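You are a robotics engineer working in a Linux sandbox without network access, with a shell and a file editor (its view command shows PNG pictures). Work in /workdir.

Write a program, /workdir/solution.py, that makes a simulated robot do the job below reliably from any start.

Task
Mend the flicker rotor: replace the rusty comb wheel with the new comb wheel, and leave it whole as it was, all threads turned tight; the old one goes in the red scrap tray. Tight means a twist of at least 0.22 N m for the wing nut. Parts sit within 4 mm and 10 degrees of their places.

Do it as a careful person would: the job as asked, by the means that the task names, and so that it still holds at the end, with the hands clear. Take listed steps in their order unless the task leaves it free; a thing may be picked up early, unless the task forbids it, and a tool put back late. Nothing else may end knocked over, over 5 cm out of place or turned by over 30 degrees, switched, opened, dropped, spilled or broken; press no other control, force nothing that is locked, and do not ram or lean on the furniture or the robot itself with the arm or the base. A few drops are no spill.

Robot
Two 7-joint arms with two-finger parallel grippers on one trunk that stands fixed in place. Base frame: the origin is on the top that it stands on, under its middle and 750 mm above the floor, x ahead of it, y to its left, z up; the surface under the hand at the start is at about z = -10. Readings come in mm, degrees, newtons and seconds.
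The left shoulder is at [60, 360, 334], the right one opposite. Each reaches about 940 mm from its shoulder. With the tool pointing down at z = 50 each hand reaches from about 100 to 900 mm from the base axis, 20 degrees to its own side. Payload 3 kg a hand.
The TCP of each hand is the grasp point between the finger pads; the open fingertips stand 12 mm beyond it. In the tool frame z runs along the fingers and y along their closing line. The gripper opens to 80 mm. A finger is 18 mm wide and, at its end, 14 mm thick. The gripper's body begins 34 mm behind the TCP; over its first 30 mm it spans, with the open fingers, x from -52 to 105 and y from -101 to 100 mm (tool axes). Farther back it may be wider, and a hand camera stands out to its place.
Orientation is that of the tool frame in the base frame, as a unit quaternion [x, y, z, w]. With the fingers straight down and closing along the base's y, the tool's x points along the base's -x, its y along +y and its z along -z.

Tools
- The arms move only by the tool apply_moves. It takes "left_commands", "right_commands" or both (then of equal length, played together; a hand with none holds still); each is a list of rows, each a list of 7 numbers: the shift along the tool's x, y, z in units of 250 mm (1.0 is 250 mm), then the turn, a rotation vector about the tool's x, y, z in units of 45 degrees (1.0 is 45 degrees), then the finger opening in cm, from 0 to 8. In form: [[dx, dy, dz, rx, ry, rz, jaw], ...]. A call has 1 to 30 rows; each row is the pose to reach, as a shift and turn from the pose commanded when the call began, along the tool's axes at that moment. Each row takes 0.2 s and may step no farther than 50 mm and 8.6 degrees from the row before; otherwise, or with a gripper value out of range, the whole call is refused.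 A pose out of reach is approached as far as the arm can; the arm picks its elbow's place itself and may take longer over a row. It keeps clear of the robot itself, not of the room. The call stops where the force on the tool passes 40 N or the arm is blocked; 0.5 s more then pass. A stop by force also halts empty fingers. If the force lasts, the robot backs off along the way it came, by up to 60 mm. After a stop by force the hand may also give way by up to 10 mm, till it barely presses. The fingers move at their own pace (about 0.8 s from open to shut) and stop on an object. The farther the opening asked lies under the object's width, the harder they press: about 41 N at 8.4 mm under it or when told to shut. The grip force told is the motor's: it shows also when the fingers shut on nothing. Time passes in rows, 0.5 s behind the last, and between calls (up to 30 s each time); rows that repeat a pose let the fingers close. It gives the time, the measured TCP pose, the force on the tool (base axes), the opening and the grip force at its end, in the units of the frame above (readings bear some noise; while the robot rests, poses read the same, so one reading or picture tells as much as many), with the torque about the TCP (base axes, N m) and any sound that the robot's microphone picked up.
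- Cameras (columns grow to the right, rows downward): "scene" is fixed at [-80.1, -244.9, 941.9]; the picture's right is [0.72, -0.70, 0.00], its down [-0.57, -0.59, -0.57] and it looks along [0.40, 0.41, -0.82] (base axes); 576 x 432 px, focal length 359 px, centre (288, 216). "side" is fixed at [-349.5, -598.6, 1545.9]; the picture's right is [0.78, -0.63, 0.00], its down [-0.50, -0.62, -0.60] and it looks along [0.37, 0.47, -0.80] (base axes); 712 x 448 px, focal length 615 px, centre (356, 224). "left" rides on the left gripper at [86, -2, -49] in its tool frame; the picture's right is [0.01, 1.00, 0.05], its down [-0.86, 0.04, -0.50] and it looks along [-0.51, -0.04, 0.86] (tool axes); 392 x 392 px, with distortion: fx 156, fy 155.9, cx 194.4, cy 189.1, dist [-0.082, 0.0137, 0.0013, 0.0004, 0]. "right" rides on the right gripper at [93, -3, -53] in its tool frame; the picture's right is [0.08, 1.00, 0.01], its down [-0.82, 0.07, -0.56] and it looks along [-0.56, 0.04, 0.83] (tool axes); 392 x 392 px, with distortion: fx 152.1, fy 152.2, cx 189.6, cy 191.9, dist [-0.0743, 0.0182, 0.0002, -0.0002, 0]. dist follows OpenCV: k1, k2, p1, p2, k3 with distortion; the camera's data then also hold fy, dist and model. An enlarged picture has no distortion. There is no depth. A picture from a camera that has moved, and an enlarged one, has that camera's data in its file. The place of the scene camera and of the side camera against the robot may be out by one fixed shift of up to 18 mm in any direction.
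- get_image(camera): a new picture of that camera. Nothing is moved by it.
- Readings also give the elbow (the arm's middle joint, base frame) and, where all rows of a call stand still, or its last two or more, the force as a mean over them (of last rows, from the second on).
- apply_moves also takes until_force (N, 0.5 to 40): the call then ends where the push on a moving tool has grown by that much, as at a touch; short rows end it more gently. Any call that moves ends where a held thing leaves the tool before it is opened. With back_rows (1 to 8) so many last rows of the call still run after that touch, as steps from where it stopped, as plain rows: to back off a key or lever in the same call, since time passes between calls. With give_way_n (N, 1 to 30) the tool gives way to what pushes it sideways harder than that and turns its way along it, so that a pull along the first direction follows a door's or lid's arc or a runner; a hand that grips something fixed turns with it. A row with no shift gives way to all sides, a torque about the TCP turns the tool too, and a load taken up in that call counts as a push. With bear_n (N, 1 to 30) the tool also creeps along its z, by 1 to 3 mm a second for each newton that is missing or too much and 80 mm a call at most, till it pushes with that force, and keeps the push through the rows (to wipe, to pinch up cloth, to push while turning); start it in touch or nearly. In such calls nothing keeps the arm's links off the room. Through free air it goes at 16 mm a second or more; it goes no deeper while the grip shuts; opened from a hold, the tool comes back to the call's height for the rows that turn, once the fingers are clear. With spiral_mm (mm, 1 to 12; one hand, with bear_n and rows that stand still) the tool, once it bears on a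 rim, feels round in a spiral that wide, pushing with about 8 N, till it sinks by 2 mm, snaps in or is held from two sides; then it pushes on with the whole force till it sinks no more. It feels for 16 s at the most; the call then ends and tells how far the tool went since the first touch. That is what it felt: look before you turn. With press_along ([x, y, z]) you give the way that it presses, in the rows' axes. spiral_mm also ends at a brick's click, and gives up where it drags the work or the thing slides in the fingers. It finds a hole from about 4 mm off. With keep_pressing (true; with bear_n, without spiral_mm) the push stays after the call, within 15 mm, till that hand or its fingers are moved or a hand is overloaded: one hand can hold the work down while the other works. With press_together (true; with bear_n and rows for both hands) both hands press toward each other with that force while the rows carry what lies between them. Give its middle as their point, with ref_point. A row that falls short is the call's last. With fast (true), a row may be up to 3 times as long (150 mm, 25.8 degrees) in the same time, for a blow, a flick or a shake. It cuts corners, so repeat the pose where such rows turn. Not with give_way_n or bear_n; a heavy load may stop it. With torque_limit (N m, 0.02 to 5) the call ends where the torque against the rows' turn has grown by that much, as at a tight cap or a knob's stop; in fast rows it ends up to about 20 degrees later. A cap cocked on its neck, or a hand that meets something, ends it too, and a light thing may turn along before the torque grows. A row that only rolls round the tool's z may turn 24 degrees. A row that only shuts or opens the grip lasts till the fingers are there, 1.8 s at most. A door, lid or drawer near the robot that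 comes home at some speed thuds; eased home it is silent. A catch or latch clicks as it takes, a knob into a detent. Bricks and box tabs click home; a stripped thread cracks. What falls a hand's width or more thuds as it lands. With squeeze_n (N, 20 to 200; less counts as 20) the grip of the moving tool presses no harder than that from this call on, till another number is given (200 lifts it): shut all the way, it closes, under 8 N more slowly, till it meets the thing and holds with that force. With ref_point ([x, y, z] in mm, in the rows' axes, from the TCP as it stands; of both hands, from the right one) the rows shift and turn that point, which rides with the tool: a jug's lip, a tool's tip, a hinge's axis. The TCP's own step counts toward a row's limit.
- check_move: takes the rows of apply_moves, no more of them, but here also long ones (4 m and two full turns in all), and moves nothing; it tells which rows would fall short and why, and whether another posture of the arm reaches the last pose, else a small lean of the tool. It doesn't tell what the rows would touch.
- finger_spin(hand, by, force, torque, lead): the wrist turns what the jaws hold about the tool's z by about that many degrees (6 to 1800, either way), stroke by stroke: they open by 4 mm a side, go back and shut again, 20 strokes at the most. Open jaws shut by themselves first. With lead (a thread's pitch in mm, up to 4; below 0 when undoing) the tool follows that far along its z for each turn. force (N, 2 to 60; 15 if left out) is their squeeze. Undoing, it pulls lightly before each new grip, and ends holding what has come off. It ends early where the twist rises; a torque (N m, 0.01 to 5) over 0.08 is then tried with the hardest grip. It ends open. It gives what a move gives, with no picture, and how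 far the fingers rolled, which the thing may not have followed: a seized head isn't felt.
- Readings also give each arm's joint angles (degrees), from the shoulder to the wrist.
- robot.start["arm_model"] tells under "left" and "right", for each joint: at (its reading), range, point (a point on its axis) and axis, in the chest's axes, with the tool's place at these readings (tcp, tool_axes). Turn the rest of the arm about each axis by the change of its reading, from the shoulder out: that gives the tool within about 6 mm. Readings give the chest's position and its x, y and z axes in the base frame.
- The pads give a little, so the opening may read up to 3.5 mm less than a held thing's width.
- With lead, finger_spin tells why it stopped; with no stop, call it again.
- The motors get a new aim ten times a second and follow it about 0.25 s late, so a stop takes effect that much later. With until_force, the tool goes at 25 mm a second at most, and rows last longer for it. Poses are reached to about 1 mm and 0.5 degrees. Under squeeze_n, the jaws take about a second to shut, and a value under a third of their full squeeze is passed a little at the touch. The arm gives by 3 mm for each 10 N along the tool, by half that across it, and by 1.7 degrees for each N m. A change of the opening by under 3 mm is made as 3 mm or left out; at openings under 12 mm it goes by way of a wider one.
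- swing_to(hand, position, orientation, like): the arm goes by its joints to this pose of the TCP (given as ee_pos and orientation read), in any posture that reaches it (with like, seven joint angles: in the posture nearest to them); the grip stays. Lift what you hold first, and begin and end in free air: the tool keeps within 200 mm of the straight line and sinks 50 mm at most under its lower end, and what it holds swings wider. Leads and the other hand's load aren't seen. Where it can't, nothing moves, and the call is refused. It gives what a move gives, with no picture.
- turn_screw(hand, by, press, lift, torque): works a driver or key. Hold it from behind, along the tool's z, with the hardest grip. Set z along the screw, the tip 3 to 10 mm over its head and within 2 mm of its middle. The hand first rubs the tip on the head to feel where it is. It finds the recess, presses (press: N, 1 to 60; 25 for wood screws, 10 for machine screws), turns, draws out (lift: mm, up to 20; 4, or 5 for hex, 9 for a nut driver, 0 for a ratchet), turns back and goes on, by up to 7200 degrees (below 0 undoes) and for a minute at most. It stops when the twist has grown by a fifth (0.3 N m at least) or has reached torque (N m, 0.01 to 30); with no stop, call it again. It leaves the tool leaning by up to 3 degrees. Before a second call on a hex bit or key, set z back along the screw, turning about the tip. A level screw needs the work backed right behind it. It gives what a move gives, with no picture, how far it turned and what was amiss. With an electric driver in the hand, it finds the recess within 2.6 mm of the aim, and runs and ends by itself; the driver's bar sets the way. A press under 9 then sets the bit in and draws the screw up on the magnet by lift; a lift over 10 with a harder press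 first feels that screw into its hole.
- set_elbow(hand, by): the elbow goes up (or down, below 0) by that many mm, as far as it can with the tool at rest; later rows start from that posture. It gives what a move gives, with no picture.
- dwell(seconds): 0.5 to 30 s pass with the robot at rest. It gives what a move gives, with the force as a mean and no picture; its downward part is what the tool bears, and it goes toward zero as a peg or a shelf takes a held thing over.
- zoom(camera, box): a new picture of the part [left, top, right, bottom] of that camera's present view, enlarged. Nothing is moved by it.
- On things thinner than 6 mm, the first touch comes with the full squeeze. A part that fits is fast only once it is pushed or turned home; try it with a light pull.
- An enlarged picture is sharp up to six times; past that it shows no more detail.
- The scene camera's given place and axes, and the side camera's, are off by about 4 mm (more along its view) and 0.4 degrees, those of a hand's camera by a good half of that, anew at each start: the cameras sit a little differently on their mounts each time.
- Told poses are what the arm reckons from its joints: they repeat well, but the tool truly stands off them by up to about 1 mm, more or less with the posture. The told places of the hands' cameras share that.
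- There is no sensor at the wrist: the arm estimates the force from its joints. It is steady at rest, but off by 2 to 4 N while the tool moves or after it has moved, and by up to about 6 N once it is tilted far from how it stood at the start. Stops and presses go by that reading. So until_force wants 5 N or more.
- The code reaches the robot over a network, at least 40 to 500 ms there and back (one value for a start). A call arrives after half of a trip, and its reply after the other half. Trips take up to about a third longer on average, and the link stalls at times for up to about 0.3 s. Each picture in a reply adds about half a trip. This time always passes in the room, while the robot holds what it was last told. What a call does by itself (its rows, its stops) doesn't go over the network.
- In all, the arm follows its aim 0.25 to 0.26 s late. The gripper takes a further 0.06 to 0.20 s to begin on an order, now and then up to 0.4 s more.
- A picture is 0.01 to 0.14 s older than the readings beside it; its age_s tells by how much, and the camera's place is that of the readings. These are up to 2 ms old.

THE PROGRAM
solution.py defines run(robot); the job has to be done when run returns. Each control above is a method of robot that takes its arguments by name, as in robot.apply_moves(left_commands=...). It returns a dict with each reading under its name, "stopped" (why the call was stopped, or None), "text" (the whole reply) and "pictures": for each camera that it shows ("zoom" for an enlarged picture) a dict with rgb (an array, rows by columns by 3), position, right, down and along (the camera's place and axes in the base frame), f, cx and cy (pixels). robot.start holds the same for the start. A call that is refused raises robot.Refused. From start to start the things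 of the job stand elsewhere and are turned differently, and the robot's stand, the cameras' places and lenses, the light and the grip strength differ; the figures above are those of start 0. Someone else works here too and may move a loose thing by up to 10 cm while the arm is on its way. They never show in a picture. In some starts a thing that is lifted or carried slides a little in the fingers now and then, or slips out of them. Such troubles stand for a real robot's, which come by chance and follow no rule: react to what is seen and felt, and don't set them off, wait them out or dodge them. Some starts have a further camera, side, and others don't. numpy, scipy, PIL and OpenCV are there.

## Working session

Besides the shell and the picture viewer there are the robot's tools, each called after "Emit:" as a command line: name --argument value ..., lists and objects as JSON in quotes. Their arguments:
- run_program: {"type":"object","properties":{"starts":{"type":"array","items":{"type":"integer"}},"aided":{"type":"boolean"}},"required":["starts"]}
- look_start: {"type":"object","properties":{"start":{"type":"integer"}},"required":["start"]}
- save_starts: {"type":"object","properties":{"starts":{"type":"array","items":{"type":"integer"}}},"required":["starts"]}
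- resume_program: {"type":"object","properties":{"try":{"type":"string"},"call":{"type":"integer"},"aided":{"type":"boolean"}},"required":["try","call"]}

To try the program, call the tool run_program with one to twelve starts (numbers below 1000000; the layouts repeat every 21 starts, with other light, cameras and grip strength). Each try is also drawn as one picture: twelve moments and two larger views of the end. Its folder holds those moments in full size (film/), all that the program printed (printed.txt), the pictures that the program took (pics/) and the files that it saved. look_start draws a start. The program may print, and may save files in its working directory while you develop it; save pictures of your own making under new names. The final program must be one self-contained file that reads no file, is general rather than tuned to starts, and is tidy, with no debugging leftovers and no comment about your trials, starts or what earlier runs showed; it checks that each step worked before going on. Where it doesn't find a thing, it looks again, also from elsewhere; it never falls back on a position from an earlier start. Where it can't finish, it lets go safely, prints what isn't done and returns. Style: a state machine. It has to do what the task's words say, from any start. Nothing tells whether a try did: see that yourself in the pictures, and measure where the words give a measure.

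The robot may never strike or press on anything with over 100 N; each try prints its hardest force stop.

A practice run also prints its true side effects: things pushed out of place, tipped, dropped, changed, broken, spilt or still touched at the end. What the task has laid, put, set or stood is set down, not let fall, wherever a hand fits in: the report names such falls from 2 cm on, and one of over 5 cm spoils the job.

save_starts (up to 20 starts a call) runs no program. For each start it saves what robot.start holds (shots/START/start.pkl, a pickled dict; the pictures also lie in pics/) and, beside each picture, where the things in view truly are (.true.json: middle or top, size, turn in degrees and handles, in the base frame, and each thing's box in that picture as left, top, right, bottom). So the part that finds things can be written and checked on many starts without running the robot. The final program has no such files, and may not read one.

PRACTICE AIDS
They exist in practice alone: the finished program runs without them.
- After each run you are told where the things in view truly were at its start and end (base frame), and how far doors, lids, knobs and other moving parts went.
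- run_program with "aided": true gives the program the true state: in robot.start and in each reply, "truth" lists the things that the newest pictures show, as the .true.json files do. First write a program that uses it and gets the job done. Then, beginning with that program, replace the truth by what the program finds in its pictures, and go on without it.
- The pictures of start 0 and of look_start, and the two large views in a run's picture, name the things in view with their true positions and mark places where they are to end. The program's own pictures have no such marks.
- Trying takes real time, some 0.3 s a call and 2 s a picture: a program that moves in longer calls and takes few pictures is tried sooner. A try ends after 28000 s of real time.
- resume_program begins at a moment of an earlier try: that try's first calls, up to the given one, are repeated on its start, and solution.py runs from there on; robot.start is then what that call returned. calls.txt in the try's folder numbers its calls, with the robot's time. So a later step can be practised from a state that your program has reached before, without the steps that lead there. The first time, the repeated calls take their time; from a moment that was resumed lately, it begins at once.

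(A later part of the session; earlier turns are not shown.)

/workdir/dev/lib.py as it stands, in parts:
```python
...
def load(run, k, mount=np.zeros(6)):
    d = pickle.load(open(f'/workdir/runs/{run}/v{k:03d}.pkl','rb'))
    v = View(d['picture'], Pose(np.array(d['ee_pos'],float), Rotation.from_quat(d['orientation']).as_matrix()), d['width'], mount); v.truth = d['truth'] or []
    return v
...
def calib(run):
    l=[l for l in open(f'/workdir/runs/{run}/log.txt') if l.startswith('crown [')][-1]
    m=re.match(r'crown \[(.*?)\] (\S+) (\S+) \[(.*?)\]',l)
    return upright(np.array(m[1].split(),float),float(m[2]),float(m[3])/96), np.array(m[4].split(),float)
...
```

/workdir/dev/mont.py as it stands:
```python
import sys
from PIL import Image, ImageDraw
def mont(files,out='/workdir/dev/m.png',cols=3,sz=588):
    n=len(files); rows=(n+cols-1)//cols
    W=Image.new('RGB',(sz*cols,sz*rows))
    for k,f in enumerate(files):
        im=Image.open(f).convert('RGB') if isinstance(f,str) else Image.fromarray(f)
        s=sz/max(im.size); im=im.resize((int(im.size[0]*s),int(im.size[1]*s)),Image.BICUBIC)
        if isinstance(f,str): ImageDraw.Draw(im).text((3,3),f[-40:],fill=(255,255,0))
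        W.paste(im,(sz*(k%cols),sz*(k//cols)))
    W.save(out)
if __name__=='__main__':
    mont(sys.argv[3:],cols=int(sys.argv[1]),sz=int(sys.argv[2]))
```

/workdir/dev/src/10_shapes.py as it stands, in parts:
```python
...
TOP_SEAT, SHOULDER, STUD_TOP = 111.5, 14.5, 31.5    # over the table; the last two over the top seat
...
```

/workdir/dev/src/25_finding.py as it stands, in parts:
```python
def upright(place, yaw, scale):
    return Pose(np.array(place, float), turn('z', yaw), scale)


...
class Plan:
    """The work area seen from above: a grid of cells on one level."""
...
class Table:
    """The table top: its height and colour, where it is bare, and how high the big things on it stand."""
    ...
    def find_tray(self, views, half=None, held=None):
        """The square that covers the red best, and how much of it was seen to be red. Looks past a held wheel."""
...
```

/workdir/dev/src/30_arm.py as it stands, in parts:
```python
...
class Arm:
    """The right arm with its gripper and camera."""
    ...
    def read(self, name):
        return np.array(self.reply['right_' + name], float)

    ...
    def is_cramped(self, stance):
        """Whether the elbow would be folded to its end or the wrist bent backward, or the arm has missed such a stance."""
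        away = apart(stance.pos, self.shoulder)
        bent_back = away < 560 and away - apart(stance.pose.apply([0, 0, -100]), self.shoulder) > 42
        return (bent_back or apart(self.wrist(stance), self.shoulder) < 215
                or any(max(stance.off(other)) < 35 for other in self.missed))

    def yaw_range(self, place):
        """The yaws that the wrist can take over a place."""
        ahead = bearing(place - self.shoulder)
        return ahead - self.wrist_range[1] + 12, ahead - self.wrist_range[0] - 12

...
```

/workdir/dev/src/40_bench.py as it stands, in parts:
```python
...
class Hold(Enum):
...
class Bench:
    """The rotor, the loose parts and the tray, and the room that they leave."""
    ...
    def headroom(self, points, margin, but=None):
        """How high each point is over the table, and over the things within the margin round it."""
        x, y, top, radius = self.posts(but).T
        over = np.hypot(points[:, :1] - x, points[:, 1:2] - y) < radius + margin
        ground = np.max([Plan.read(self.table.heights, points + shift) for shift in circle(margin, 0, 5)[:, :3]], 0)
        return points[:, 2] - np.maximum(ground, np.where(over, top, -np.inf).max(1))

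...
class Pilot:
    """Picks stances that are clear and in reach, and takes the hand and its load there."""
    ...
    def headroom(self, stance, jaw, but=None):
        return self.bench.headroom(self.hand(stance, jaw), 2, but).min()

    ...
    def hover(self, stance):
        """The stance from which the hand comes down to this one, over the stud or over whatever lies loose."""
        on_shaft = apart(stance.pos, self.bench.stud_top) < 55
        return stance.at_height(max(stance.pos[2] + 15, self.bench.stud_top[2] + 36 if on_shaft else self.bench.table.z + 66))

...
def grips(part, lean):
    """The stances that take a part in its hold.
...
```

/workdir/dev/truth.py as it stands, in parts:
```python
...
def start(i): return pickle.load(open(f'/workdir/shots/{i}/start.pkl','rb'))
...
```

Emit:
run_program --starts '[16]' --aided true

```text
start 16: the program ran to its end; ended at 508 s after 366 calls; force stops 0; side effects: rotor nut was dropped, not set down; picture: runs/037_start16/film.png
truly, at the start (base frame, mm): comb wheel middle [281.0, 82.0, 64.0], turned -93.0 degrees; comb wheel middle [359.0, 341.0, 5.0], turned 75.0 degrees; comb wheel middle [281.0, 82.0, 120.0], turned -93.0 degrees; end disc middle [281.0, 82.0, 131.0], turned -93.0 degrees; wing nut middle [281.0, 82.0, 146.0], turned 113.0 degrees; rusty comb wheel middle [281.0, 82.0, 92.0], turned -93.0 degrees; red scrap tray inside top [340.0, -173.0, 1.0], turned -87.0 degrees; leaflet middle [560.0, 22.0, 140.0], turned -94.0 degrees; flicker case middle [555.0, 610.0, 101.0], turned -100.0 degrees; red scrap tray middle [340.0, -173.0, 11.0], turned -87.0 degrees
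truly, at the end (base frame, mm): comb wheel middle [281.0, 82.0, 64.0], turned -93.0 degrees; comb wheel middle [359.0, 341.0, 5.0], turned 75.0 degrees; comb wheel middle [281.0, 82.0, 120.0], turned -91.0 degrees; end disc middle [281.0, 83.0, 131.0], turned -91.0 degrees; wing nut middle [274.0, -1.0, 8.0], turned 105.0 degrees; rusty comb wheel middle [281.0, 82.0, 92.0], turned -93.0 degrees; red scrap tray inside top [340.0, -173.0, 1.0], turned -87.0 degrees; leaflet middle [560.0, 22.0, 140.0], turned -94.0 degrees; red scrap tray middle [340.0, -173.0, 11.0], turned -87.0 degrees
DROP wing nut 24 [([276.0, -55.0, 5.0], 'tilt', 90, 'r', 137, 'h', -6)]
PICK_UP wing nut : the wing nut lies badly
PICK_UP wing nut : the wing nut lies badly
PICK_UP wing nut : the wing nut lies badly
PICK_UP wing nut : the wing nut lies badly
PICK_UP wing nut : the wing nut lies badly
PICK_UP wing nut : the wing nut lies badly
PICK_UP wing nut : the wing nut lies badly
DROP wing nut 92 [([274.0, -1.0, 8.0], 'tilt', 0, 'r', 84, 'h', 1)]
PICK_UP wing nut : the wing nut is out of reach
PICK_UP wing nut : the wing nut is out of reach
PICK_UP wing nut : the wing nut is out of reach
PICK_UP wing nut : the wing nut is out of reach
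PICK_UP wing nut : the wing nut is out of reach
PICK_UP wing nut : the wing nut is out of reach
PICK_UP wing nut : the wing nut is out of reach
PICK_UP wing nut : the wing nut is out of reach
Giving up: the wing nut is out of reach. Not done: scrapping the rusty wheel, rebuilding the rotor with the new wheel, tightening the wing nut
```

```bash
cd /workdir/dev && grep "^crown \[" ../runs/03[67]*/log.txt | cut -c1-150; grep -B6 -A2 "passed its limit\|blocked" ../runs/036_start14/log.txt | grep -v "check\|zoom\|suspect" | sed "s/ F \[[^]]*\] Tz [-0-9.]*//; s/  */ /g" | cut -c1-260 | head -12; ./lg 036_start14 "HOLD RIGHTING" 0 24 | grep -v "check" | head -16; echo ======; grep "^sight\|^set down\|^examine\|lies badly\|DROP" ../runs/037_start16/log.txt | cut -c1-110 | uniq | head -40
```

```text
../runs/036_start14/log.txt:crown [359.6 109.8 105.2] 24.28 96.51 [-0.4  0.   1.3 -0.5  0.2  0. ] [0.7, 0.52, 0.74, 0.65, 0.69, 0.67, 0.73] [([360.0, 
../runs/037_start16/log.txt:crown [281.1  82.4 111.9] 26.91 99.42 [-4.6  2.7 -0.2 -0.1  0.1 -0. ] [0.72, 0.54, 0.76, 0.69, 0.74, 0.61, 0.7] [([281.0, 
HOLD RIGHTING 0 tilt 89.79
 373 apply 21 t 597.6 [232.2 6.8 59.1] yaw 239.6 lean 0.1 w 45.6 J 1 25 52 149 -56 24
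 374 apply 2 t 598.9 [232.8 6.9 59.3] yaw 254.9 lean 0.2 w 45.6 J 0 27 54 149 -58 25
sight 0.77 [231.3 0.1 6.2] 164.98 tilt 89.79 from [231.3 1.3 6.3]
 376 apply 1 t 601.0 [233.1 6.5 49.5] yaw 254.8 lean -0.2 w 45.6 J 1 28 51 148 -61 25
 377 apply 16 {'until_force': 6.0} t 605.2 [232.8 5.7 6. ] yaw 254.7 lean -0.2 w 45.6 J 9 35 41 144 -72 24 stopped in row 16 (right hand): the force on the tool passed its limit at 40 N (the readings are from after the stop)
 378 apply 1 t 606.4 [233.2 5.9 7.1] yaw 254.7 lean -0.2 w 45.6 J 9 35 41 144 -72 24
 379 apply 1 t 608.6 [233.2 5.9 7. ] yaw 254.7 lean -0.2 w 25.2 J 9 35 41 144 -72 24
HOLD RIGHTING 0 tilt 89.91
 289 apply 12 t 459.4 [233.7 5.8 69.1] yaw 74.9 lean 0.0 w 45.6 
 290 apply 1 t 460.7 [232.9 6.1 59.1] yaw 75.0 lean 0.1 w 45.6 
sight 0.87 [231.2 0.5 6.7] 164.81 tilt 89.56 from [234.6 11.7 7. ]
HOLD RIGHTING 0 tilt 89.56
 294 apply 21 t 467.9 [233.2 6.6 59.5] yaw 239.5 lean 0.5 w 45.6 
 295 apply 2 t 469.2 [231.9 6.3 59.5] yaw 254.4 lean -0.1 w 45.6 
sight 0.82 [234.4 11.8 6.6] -14.93 tilt 89.44 from [231.2 0.5 6.7]
HOLD RIGHTING 0 tilt 89.44
 299 apply 21 t 476.4 [232.9 6.2 59.1] yaw 90.6 lean 0.1 w 45.6 
 300 apply 2 t 477.6 [233.2 5.9 58.9] yaw 75.2 lean 0.1 w 45.6 
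sight 0.86 [231.4 0.6 6.4] 165.11 tilt 89.58 from [234.4 11.8 6.6]
HOLD RIGHTING 0 tilt 89.58
 304 apply 21 t 485.1 [232.9 6.7 59.2] yaw 239.4 lean 0.1 w 45.6 
 305 apply 2 t 486.6 [233.5 6. 59.1] yaw 255.0 lean 0.1 w 45.6 
sight 0.84 [234.5 11.1 6.5] -14.82 tilt 89.55 from [231.4 0.6 6.4]
======
DROP wing nut 24 [([276.0, -55.0, 5.0], 'tilt', 90, 'r', 137, 'h', -6)]
examine [0.71, 0.79, 0.84] [283.8 -47.9   5.4] tilt 89.69 yaw -46.22 low 0.05
sight 0.84 [283.8 -47.7   5.3] -46.06 tilt 89.69 from [283.8 -47.9   5.4]
TROUBLE PICK_UP the wing nut lies badly
set down [ 0.4  0.2 -4.8] 0.0
sight 0.85 [371.5 200.4   5.3] -167.09 tilt 88.32 from [372.4 208.2  -3.5]
sight 0.84 [371.5 200.6   5.3] -166.97 tilt 88.32 from [371.5 200.4   5.3]
TROUBLE PICK_UP the wing nut lies badly
set down [-0.6 -0.   4.4] 4.04
sight 0.73 [370.1 209.3  10.7] -52.05 tilt 125.07 from [371.5 207.9  -3.5]
sight 0.85 [370.2 209.3  10.6] -52.54 tilt 125.07 from [370.1 209.3  10.7]
TROUBLE PICK_UP the wing nut lies badly
set down [-0.  -0.3  3.8] 3.62
sight 0.84 [356.3 207.2   5.4] 66.5 tilt 89.62 from [372.1 207.8  -3.5]
sight 0.84 [356.4 207.3   5.3] 65.84 tilt 89.62 from [356.3 207.2   5.4]
TROUBLE PICK_UP the wing nut lies badly
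set down [-0.7  0.5 -5.7] 0.0
sight 0.84 [373.6 216.9   5.3] -32.81 tilt 89.94 from [371.3 208.5  -3.5]
sight 0.85 [373.4 216.7   5.3] -32.26 tilt 89.94 from [373.6 216.9   5.3]
TROUBLE PICK_UP the wing nut lies badly
set down [ 0.   0.4 -5.1] 0.0
sight 0.84 [385.9 219.4   5.3] -83.25 tilt 89.72 from [372.1 208.3  -3.5]
sight 0.81 [385.7 219.4   5.1] -82.6 tilt 89.72 from [385.9 219.4   5.3]
TROUBLE PICK_UP the wing nut lies badly
set down [ 0.4  0.6 -0.9] 0.0
sight 0.83 [238.2 -44.1  -3.5] 161.61 tilt 0.0 from [236.4 -43.4  -3.5]
sight 0.85 [238.1 -44.1  -3.4] 161.9 tilt 0.0 from [238.2 -44.1  -3.5]
TROUBLE PICK_UP the wing nut lies badly
set down [-0.1 -0.2 -0. ] 0.0
sight 0.81 [372.7 207.8  -3.5] 46.58 tilt 0.0 from [371.9 207.8  -3.5]
sight 0.85 [372.8 207.6  -3.4] 46.17 tilt 0.0 from [372.7 207.8  -3.5]
DROP wing nut 92 [([274.0, -1.0, 8.0], 'tilt', 0, 'r', 84, 'h', 1)]
examine [0.83, 0.76, 0.71] [274.   -1.4  -3.5] tilt 0.21 yaw 105.33 low -0.01
```

View /workdir/runs/037_start16/film.png

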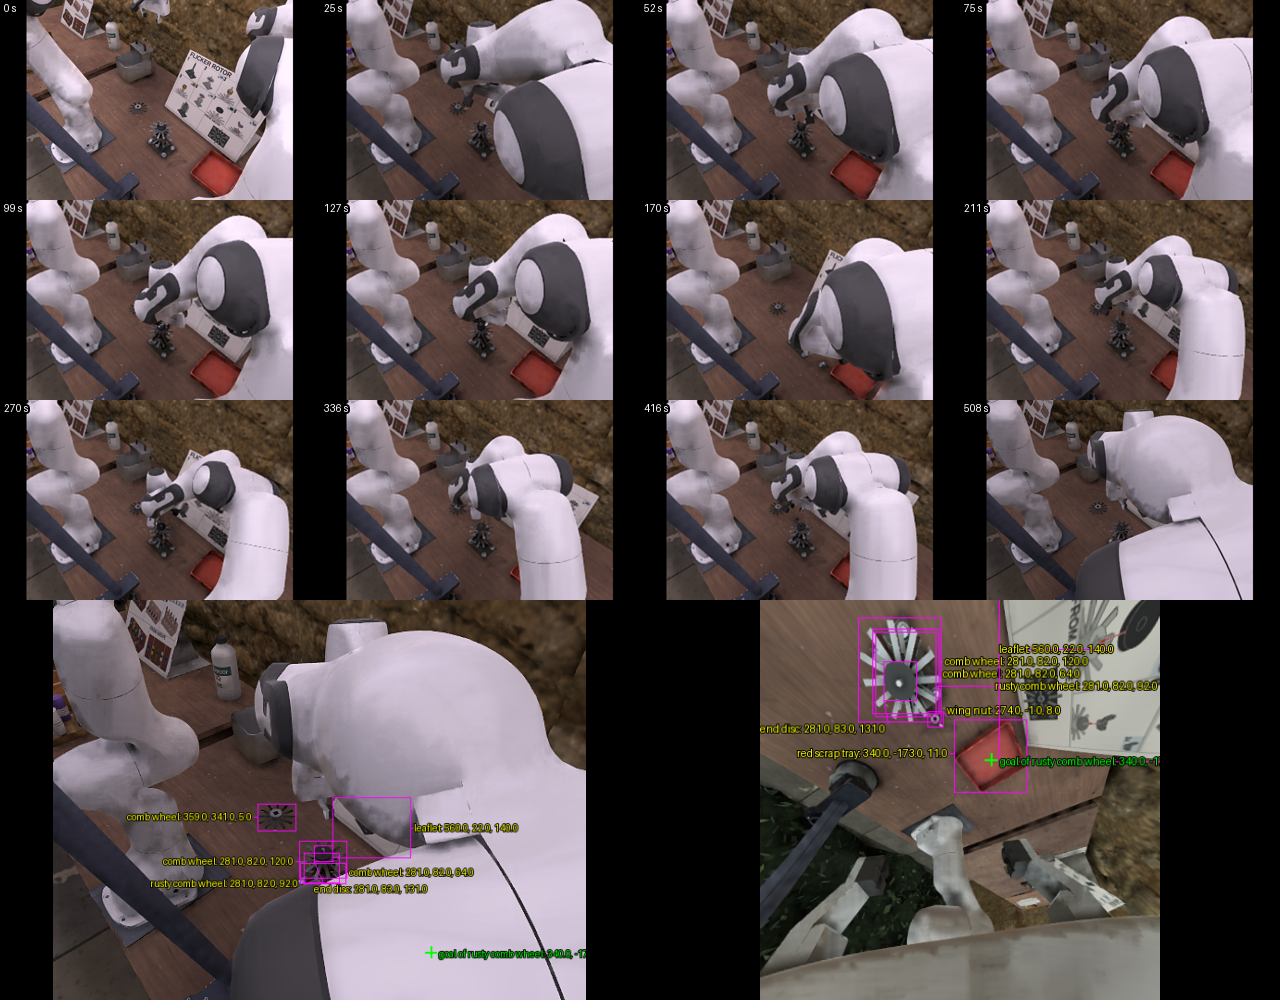

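```bash
cd /workdir/dev && cat >> lib.py <<'EOF'
class FakeRobot:
    def __init__(s): s.start = pickle.load(open('/workdir/shots/0/start.pkl','rb'))
    def check_move(s, **k): return {'text': 'every row is in reach'}
def bench_of(run):
    crown, mount = calib(run)
    ov = [load(run, k, mount) for k in (1,3,5)]
    b = Bench(crown, Table(ov, crown.pos[2]-TOP_SEAT*crown.scale, crown.pos)); b.tray = b.table.find_tray(ov)[0]
    return b, Pilot(Arm(FakeRobot()), b)
EOF
cat > t5.py <<'EOF'
from lib import *
for run, n, pose in (('037_start16', 1, lambda b: upright([274,-1.4,b.table.z],105,b.crown.scale)), ('036_start14', 4, lambda b: upright([491,243,b.table.z],105,b.crown.scale))):
    b,p = bench_of(run); part=[b.stack.pop() for _ in range(n)][-1]; part.pose=pose(b); part.hold=Hold.ANYHOW; b.loose.append(part)
    print(run, Plan.read(b.table.heights, np.array([[x,243.] for x in range(440,560,10)])))
    for lean in (0,-15,-28,20,36,48):
        r=[]
        for s in grips(part,lean):
            h=p.headroom(s,part.jaw,part); lo,hi=p.arm.yaw_range(s.pos)
            if h>-2: r.append((s.yaw,'' if lo<s.yaw<hi else 'Y','C' if p.arm.is_cramped(p.hover(s)) else ''))
        print(lean,' '.join('%d%s%s'%x for x in r))
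EOF
python3 t5.py 2>&1 | grep -v Warn; grep -B3 "out of reach" ../runs/037_start16/log.txt | head -5 | cut -c1-200;  grep -B5 "out of reach" ../runs/036_start14/log.txt | head -7 | cut -c1-200
```

```text
037_start16 [ -3.57  -3.57  25.23  51.63  69.23  86.83 113.23 139.63 157.23 174.83 201.23 227.63]
0 
-15 
-28 45C 60C
20 
36 
48 -90YC -75YC -60Y 240C 255C 270YC 285YC 300Y
036_start14 [-6.89 -6.89 -6.89 -6.89 -6.89 -6.89 -6.89 -6.89 -6.89 -6.89 -6.89 -6.89]
0 -60Y -45 -30 -15 0 15 30 120 210 300Y
-15 -60Y -45 -30 -15 0 15 30 300Y
-28 -75Y -60Y -45 -30 -15 0 15 45 285Y 300Y
20 -45 -30 -15 0 15 105 120 135 150 165 180 195 210 225
36 105 120 135 150 165
48 105 120 135 150 165
examine [0.83, 0.76, 0.71] [274.   -1.4  -3.5] tilt 0.21 yaw 105.33 low -0.01
STATE DECIDE wing nut
STATE PICK_UP wing nut
TROUBLE PICK_UP the wing nut is out of reach
--
    581 check right hand would fall short: row 24, 25 (row 24: the arm is stretched; short by 31.0 mm and 0.0 degrees; no clear posture reaches the last pose from here; it does with th
    582 check right hand would fall short: row 26, 27 (row 26: the arm is stretched; short by 21.0 mm and 0.0 degrees; no clear posture reaches the last pose from here; it does with th
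examine [0.92] [694.5 279.5 -11.3] tilt 93.17 yaw -7.8 low -18.97
STATE DECIDE upper spacer
STATE PICK_UP upper spacer
TROUBLE PICK_UP the upper spacer is out of reach
STATE RECOVER upper spacer
```

```bash
cd /workdir/dev && ls && wc -l src/*.py && cat src/00_head.py src/10_shapes.py
```

```text
ba.pkl
base.py
build.py
cfg.py
ed.py
j5.py
lg
lib.py
m.png
mont.py
src
sv.py
t1.py
t2.py
t3.py
t4.py
t5.py
truth.py
wrap.py
x1.py
x2.py
x3.py
x4.py
x5.py
x6.py
x7.py
   93 src/00_head.py
  108 src/10_shapes.py
  204 src/20_vision.py
  229 src/25_finding.py
  195 src/30_arm.py
  247 src/40_bench.py
  630 src/50_mend.py
 1706 total
"""Mends the flicker rotor: swaps the rusty comb wheel for the new one.

The right arm does the work and finds everything with its own camera, by fitting
edge models of the parts to the pictures. The job is a state machine (class Mend).
Units are mm, degrees, N and N m; places are in the robot's base frame.
"""
from collections import Counter
from contextlib import suppress
from dataclasses import dataclass, replace
from enum import Enum, auto

import cv2
import numpy as np
from scipy import ndimage
from scipy.spatial import ConvexHull
from scipy.spatial.transform import Rotation

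UP = np.array([0.0, 0.0, 1.0])
OPEN, SHUT, EMPTY_BELOW = 80.0, 0.0, 5.0    # finger openings
FAINT, CLEAR = 0.3, 0.42                    # scores of a model against a picture
TOPPLED = 55.0                              # the tilt from which a part counts as lying
YAWS = range(-90, 301, 15)


class Trouble(Exception):
    """A step did not go as planned."""


def turn(axis, degrees):
    """The matrix of a turn about the axis 'x', 'y' or 'z'."""
    return Rotation.from_euler(axis, degrees, degrees=True).as_matrix()


def twist(vector):
    """The matrix of a rotation vector given in degrees."""
    return Rotation.from_rotvec(vector, degrees=True).as_matrix()


def wrap(angle, period=360.0):
    return (angle + period / 2) % period - period / 2


def bearing(vector):
    return float(np.degrees(np.arctan2(vector[1], vector[0])))


def apart(a, b):
    """The level distance between two places."""
    return float(np.hypot(a[0] - b[0], a[1] - b[1]))


def at_height(place, z):
    return np.array([place[0], place[1], z], float)


def box_corners(x, y, z):
    return np.array([[a, b, c] for a in x for b in y for c in z], float)


@dataclass(frozen=True)
class Pose:
    """Where a part is: the middle of its foot, its axes, and its size against its model."""
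    pos: np.ndarray
    rot: np.ndarray
    scale: float = 1.0

    def apply(self, points):
        return self.pos + self.scale * np.asarray(points, float) @ self.rot.T

    def local(self, points):
        return (points - self.pos) @ self.rot / self.scale

    def carry(self, other):
        """A pose given in this one's axes, in the base frame."""
        return Pose(self.apply(other.pos), self.rot @ other.rot, other.scale)

    def relative(self, other):
        """A pose given in the base frame, in this one's axes."""
        return Pose(self.local(other.pos), self.rot.T @ other.rot, other.scale)

    def moved(self, step):
        """The pose after a step of x, y, z, turns about x, y, z, and percent of size."""
        return Pose(self.pos + step[:3], twist(step[3:6]) @ self.rot, self.scale + step[6] / 100)

    @property
    def yaw(self):
        return bearing(self.rot[:, 0])

    @property
    def tilt(self):
        return float(np.degrees(np.arccos(np.clip(self.rot[2, 2], -1, 1))))


# ---------------------------------------------------------------- models of the parts
# Proportions for a comb wheel 96 mm across; the true size is measured on the rotor.

def circle(radius, z, count):
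    """Edge points of a level circle, as rows of place and direction."""
    a = (np.arange(count) + 0.5) * 2 * np.pi / count
    return np.stack([radius * np.cos(a), radius * np.sin(a), z + 0 * a, -np.sin(a), np.cos(a), 0 * a], 1)


def polyline(corners, gap):
    """Edge points along a chain of straight edges."""
    corners, rows = np.array(corners, float), []
    for a, b in zip(corners, corners[1:]):
        length = np.linalg.norm(b - a)
        count = max(2, round(length / gap))
        rows += [[*(a + (b - a) * (k + 0.5) / count), *((b - a) / length)] for k in range(count)]
    return np.array(rows)


def all_round(edges, count):
    turns = [turn('z', 360 * k / count) for k in range(count)]
    return np.vstack([np.hstack([edges[:, :3] @ t.T, edges[:, 3:] @ t.T]) for t in turns])


def square(half, z):
    return all_round(polyline([[half, 1 - half, z], [half, half - 1, z]], 1.7), 4)


@dataclass(frozen=True, eq=False)
class Shape:
    """A part's sharp edges, and what may hide them: drums (radius, foot, top) and convex blocks (face planes)."""
    edges: np.ndarray
    drums: tuple
    blocks: tuple = ()

    def seen_from(self, eye):
        """The edges and outlines that show to an eye, all in the shape's own axes."""
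        rows = [self.edges]
        for radius, foot, top in self.drums:
            away = np.hypot(eye[0], eye[1])
            if away > 2 * radius and top - foot > 8:
                for a in np.arctan2(eye[1], eye[0]) + np.array([-1, 1]) * np.arccos(radius / away):
                    x, y = radius * np.cos(a), radius * np.sin(a)
                    rows.append(polyline([[x, y, foot], [x, y, top]], 4))
        edges = np.vstack(rows)
        ray = eye - edges[:, :3]
        ray /= np.linalg.norm(ray, axis=1, keepdims=True)
        probes = edges[:, None, :3] + ray[:, None] * np.geomspace(1, 50, 18)[:, None]
        reach, height = np.hypot(probes[..., 0], probes[..., 1]), probes[..., 2]
        hidden = np.zeros(len(edges), bool)
        for radius, foot, top in self.drums:
            hidden |= ((reach < radius - 0.15) & (height > foot) & (height < top - 0.1)).any(1)
        for faces in self.blocks:
            hidden |= (probes @ faces[:, :3].T + faces[:, 3] < -0.15).all(2).any(1)
        return edges[~hidden]


@dataclass(frozen=True, eq=False)
class Kind:
    """A kind of part, and how it is gripped."""
    shape: Shape
    radius: float       # over all
    height: float       # over all
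    waist: float        # the radius that the fingers hold
    tip: float          # how far over its foot the fingers end
    period: float       # the turn after which its outline repeats; 0 if it is round
    belly: float = 0.0  # the height at which it is widest
    rests: tuple = ((0, 0),)    # how it can lie on a table, as tilt and roll

    def lowest(self, pose):
        """The height of the part's lowest point."""
        return min(pose.pos[2], pose.apply(self.shape.edges[:, :3])[:, 2].min())


TINE_R, TINE_HALF, TINE_H = 48.0, 2.9, 1.5
HUB_R, HUB_H, BORE_HALF = 15.3, 15.3, 6.0
SPACER_R, SPACER_H = 13.9, 11.6
DISC_R, DISC_H = 18.2, 5.8
BOSS_R, BOSS_H, HOLE_R = 8.6, 11.6, 4.0
WING, WING_HALF = [(8.5, 2.7), (15.6, 3.7), (21.0, 13.5), (19.0, 20.8), (11.4, 20.0), (7.0, BOSS_H)], 1.8
STUD_R, SHAFT_R, BASE_R, BASE_H = 3.6, 7.8, 70.0, 18.0
TOP_SEAT, SHOULDER, STUD_TOP = 111.5, 14.5, 31.5    # over the table; the last two over the top seat
PITCH = 1.25

TINES = all_round(polyline([[17, -TINE_HALF, TINE_H], [TINE_R, -TINE_HALF, TINE_H],
                            [TINE_R, TINE_HALF, TINE_H], [17, TINE_HALF, TINE_H]], 7), 12)
WING_FACES = [[[[end * x, side * WING_HALF, z] for x, z in WING] for side in (-1, 1)] for end in (-1, 1)]
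HUB = ((HUB_R, 0, HUB_H),)
BORE = Shape(square(BORE_HALF, HUB_H), ())
CROWN = Shape(np.vstack([TINES, circle(DISC_R, HUB_H, 48), circle(DISC_R, HUB_H + DISC_H, 48)]),
              HUB + ((DISC_R, HUB_H, HUB_H + DISC_H), (BOSS_R, HUB_H + DISC_H, HUB_H + DISC_H + BOSS_H)))

WHEEL = Kind(Shape(np.vstack([TINES, circle(HUB_R, HUB_H, 40), BORE.edges]), HUB),
             radius=TINE_R, height=HUB_H, waist=HUB_R, tip=4.0, period=30)
SPACER = Kind(Shape(np.vstack([circle(SPACER_R, SPACER_H, 40), circle(SPACER_R, 0, 40), circle(BOSS_R, SPACER_H, 28)]),
                    ((SPACER_R, 0, SPACER_H),)),
              radius=SPACER_R, height=SPACER_H, waist=SPACER_R, tip=2.5, period=0,
              belly=SPACER_H / 2, rests=((0, 0), (90, 0)))
DISC = Kind(Shape(np.vstack([circle(DISC_R, DISC_H, 48), circle(DISC_R, 0, 48), circle(HOLE_R, DISC_H, 12)]),
                  ((DISC_R, 0, DISC_H),)),
            radius=DISC_R, height=DISC_H, waist=DISC_R, tip=0.5, period=0)
NUT = Kind(Shape(np.vstack([circle(BOSS_R, BOSS_H, 28), circle(BOSS_R, 0, 28), circle(HOLE_R, BOSS_H, 16),
                            *(polyline(face, 3) for wing in WING_FACES for face in wing)]),
                 ((BOSS_R, 0, BOSS_H),), tuple(ConvexHull(np.vstack(wing)).equations for wing in WING_FACES)),
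           radius=21.0, height=21.0, waist=BOSS_R, tip=3.0, period=180,
           belly=13.5, rests=((0, 0), (90, -15), (90, 15), (126, 0), (180, 0)))
```

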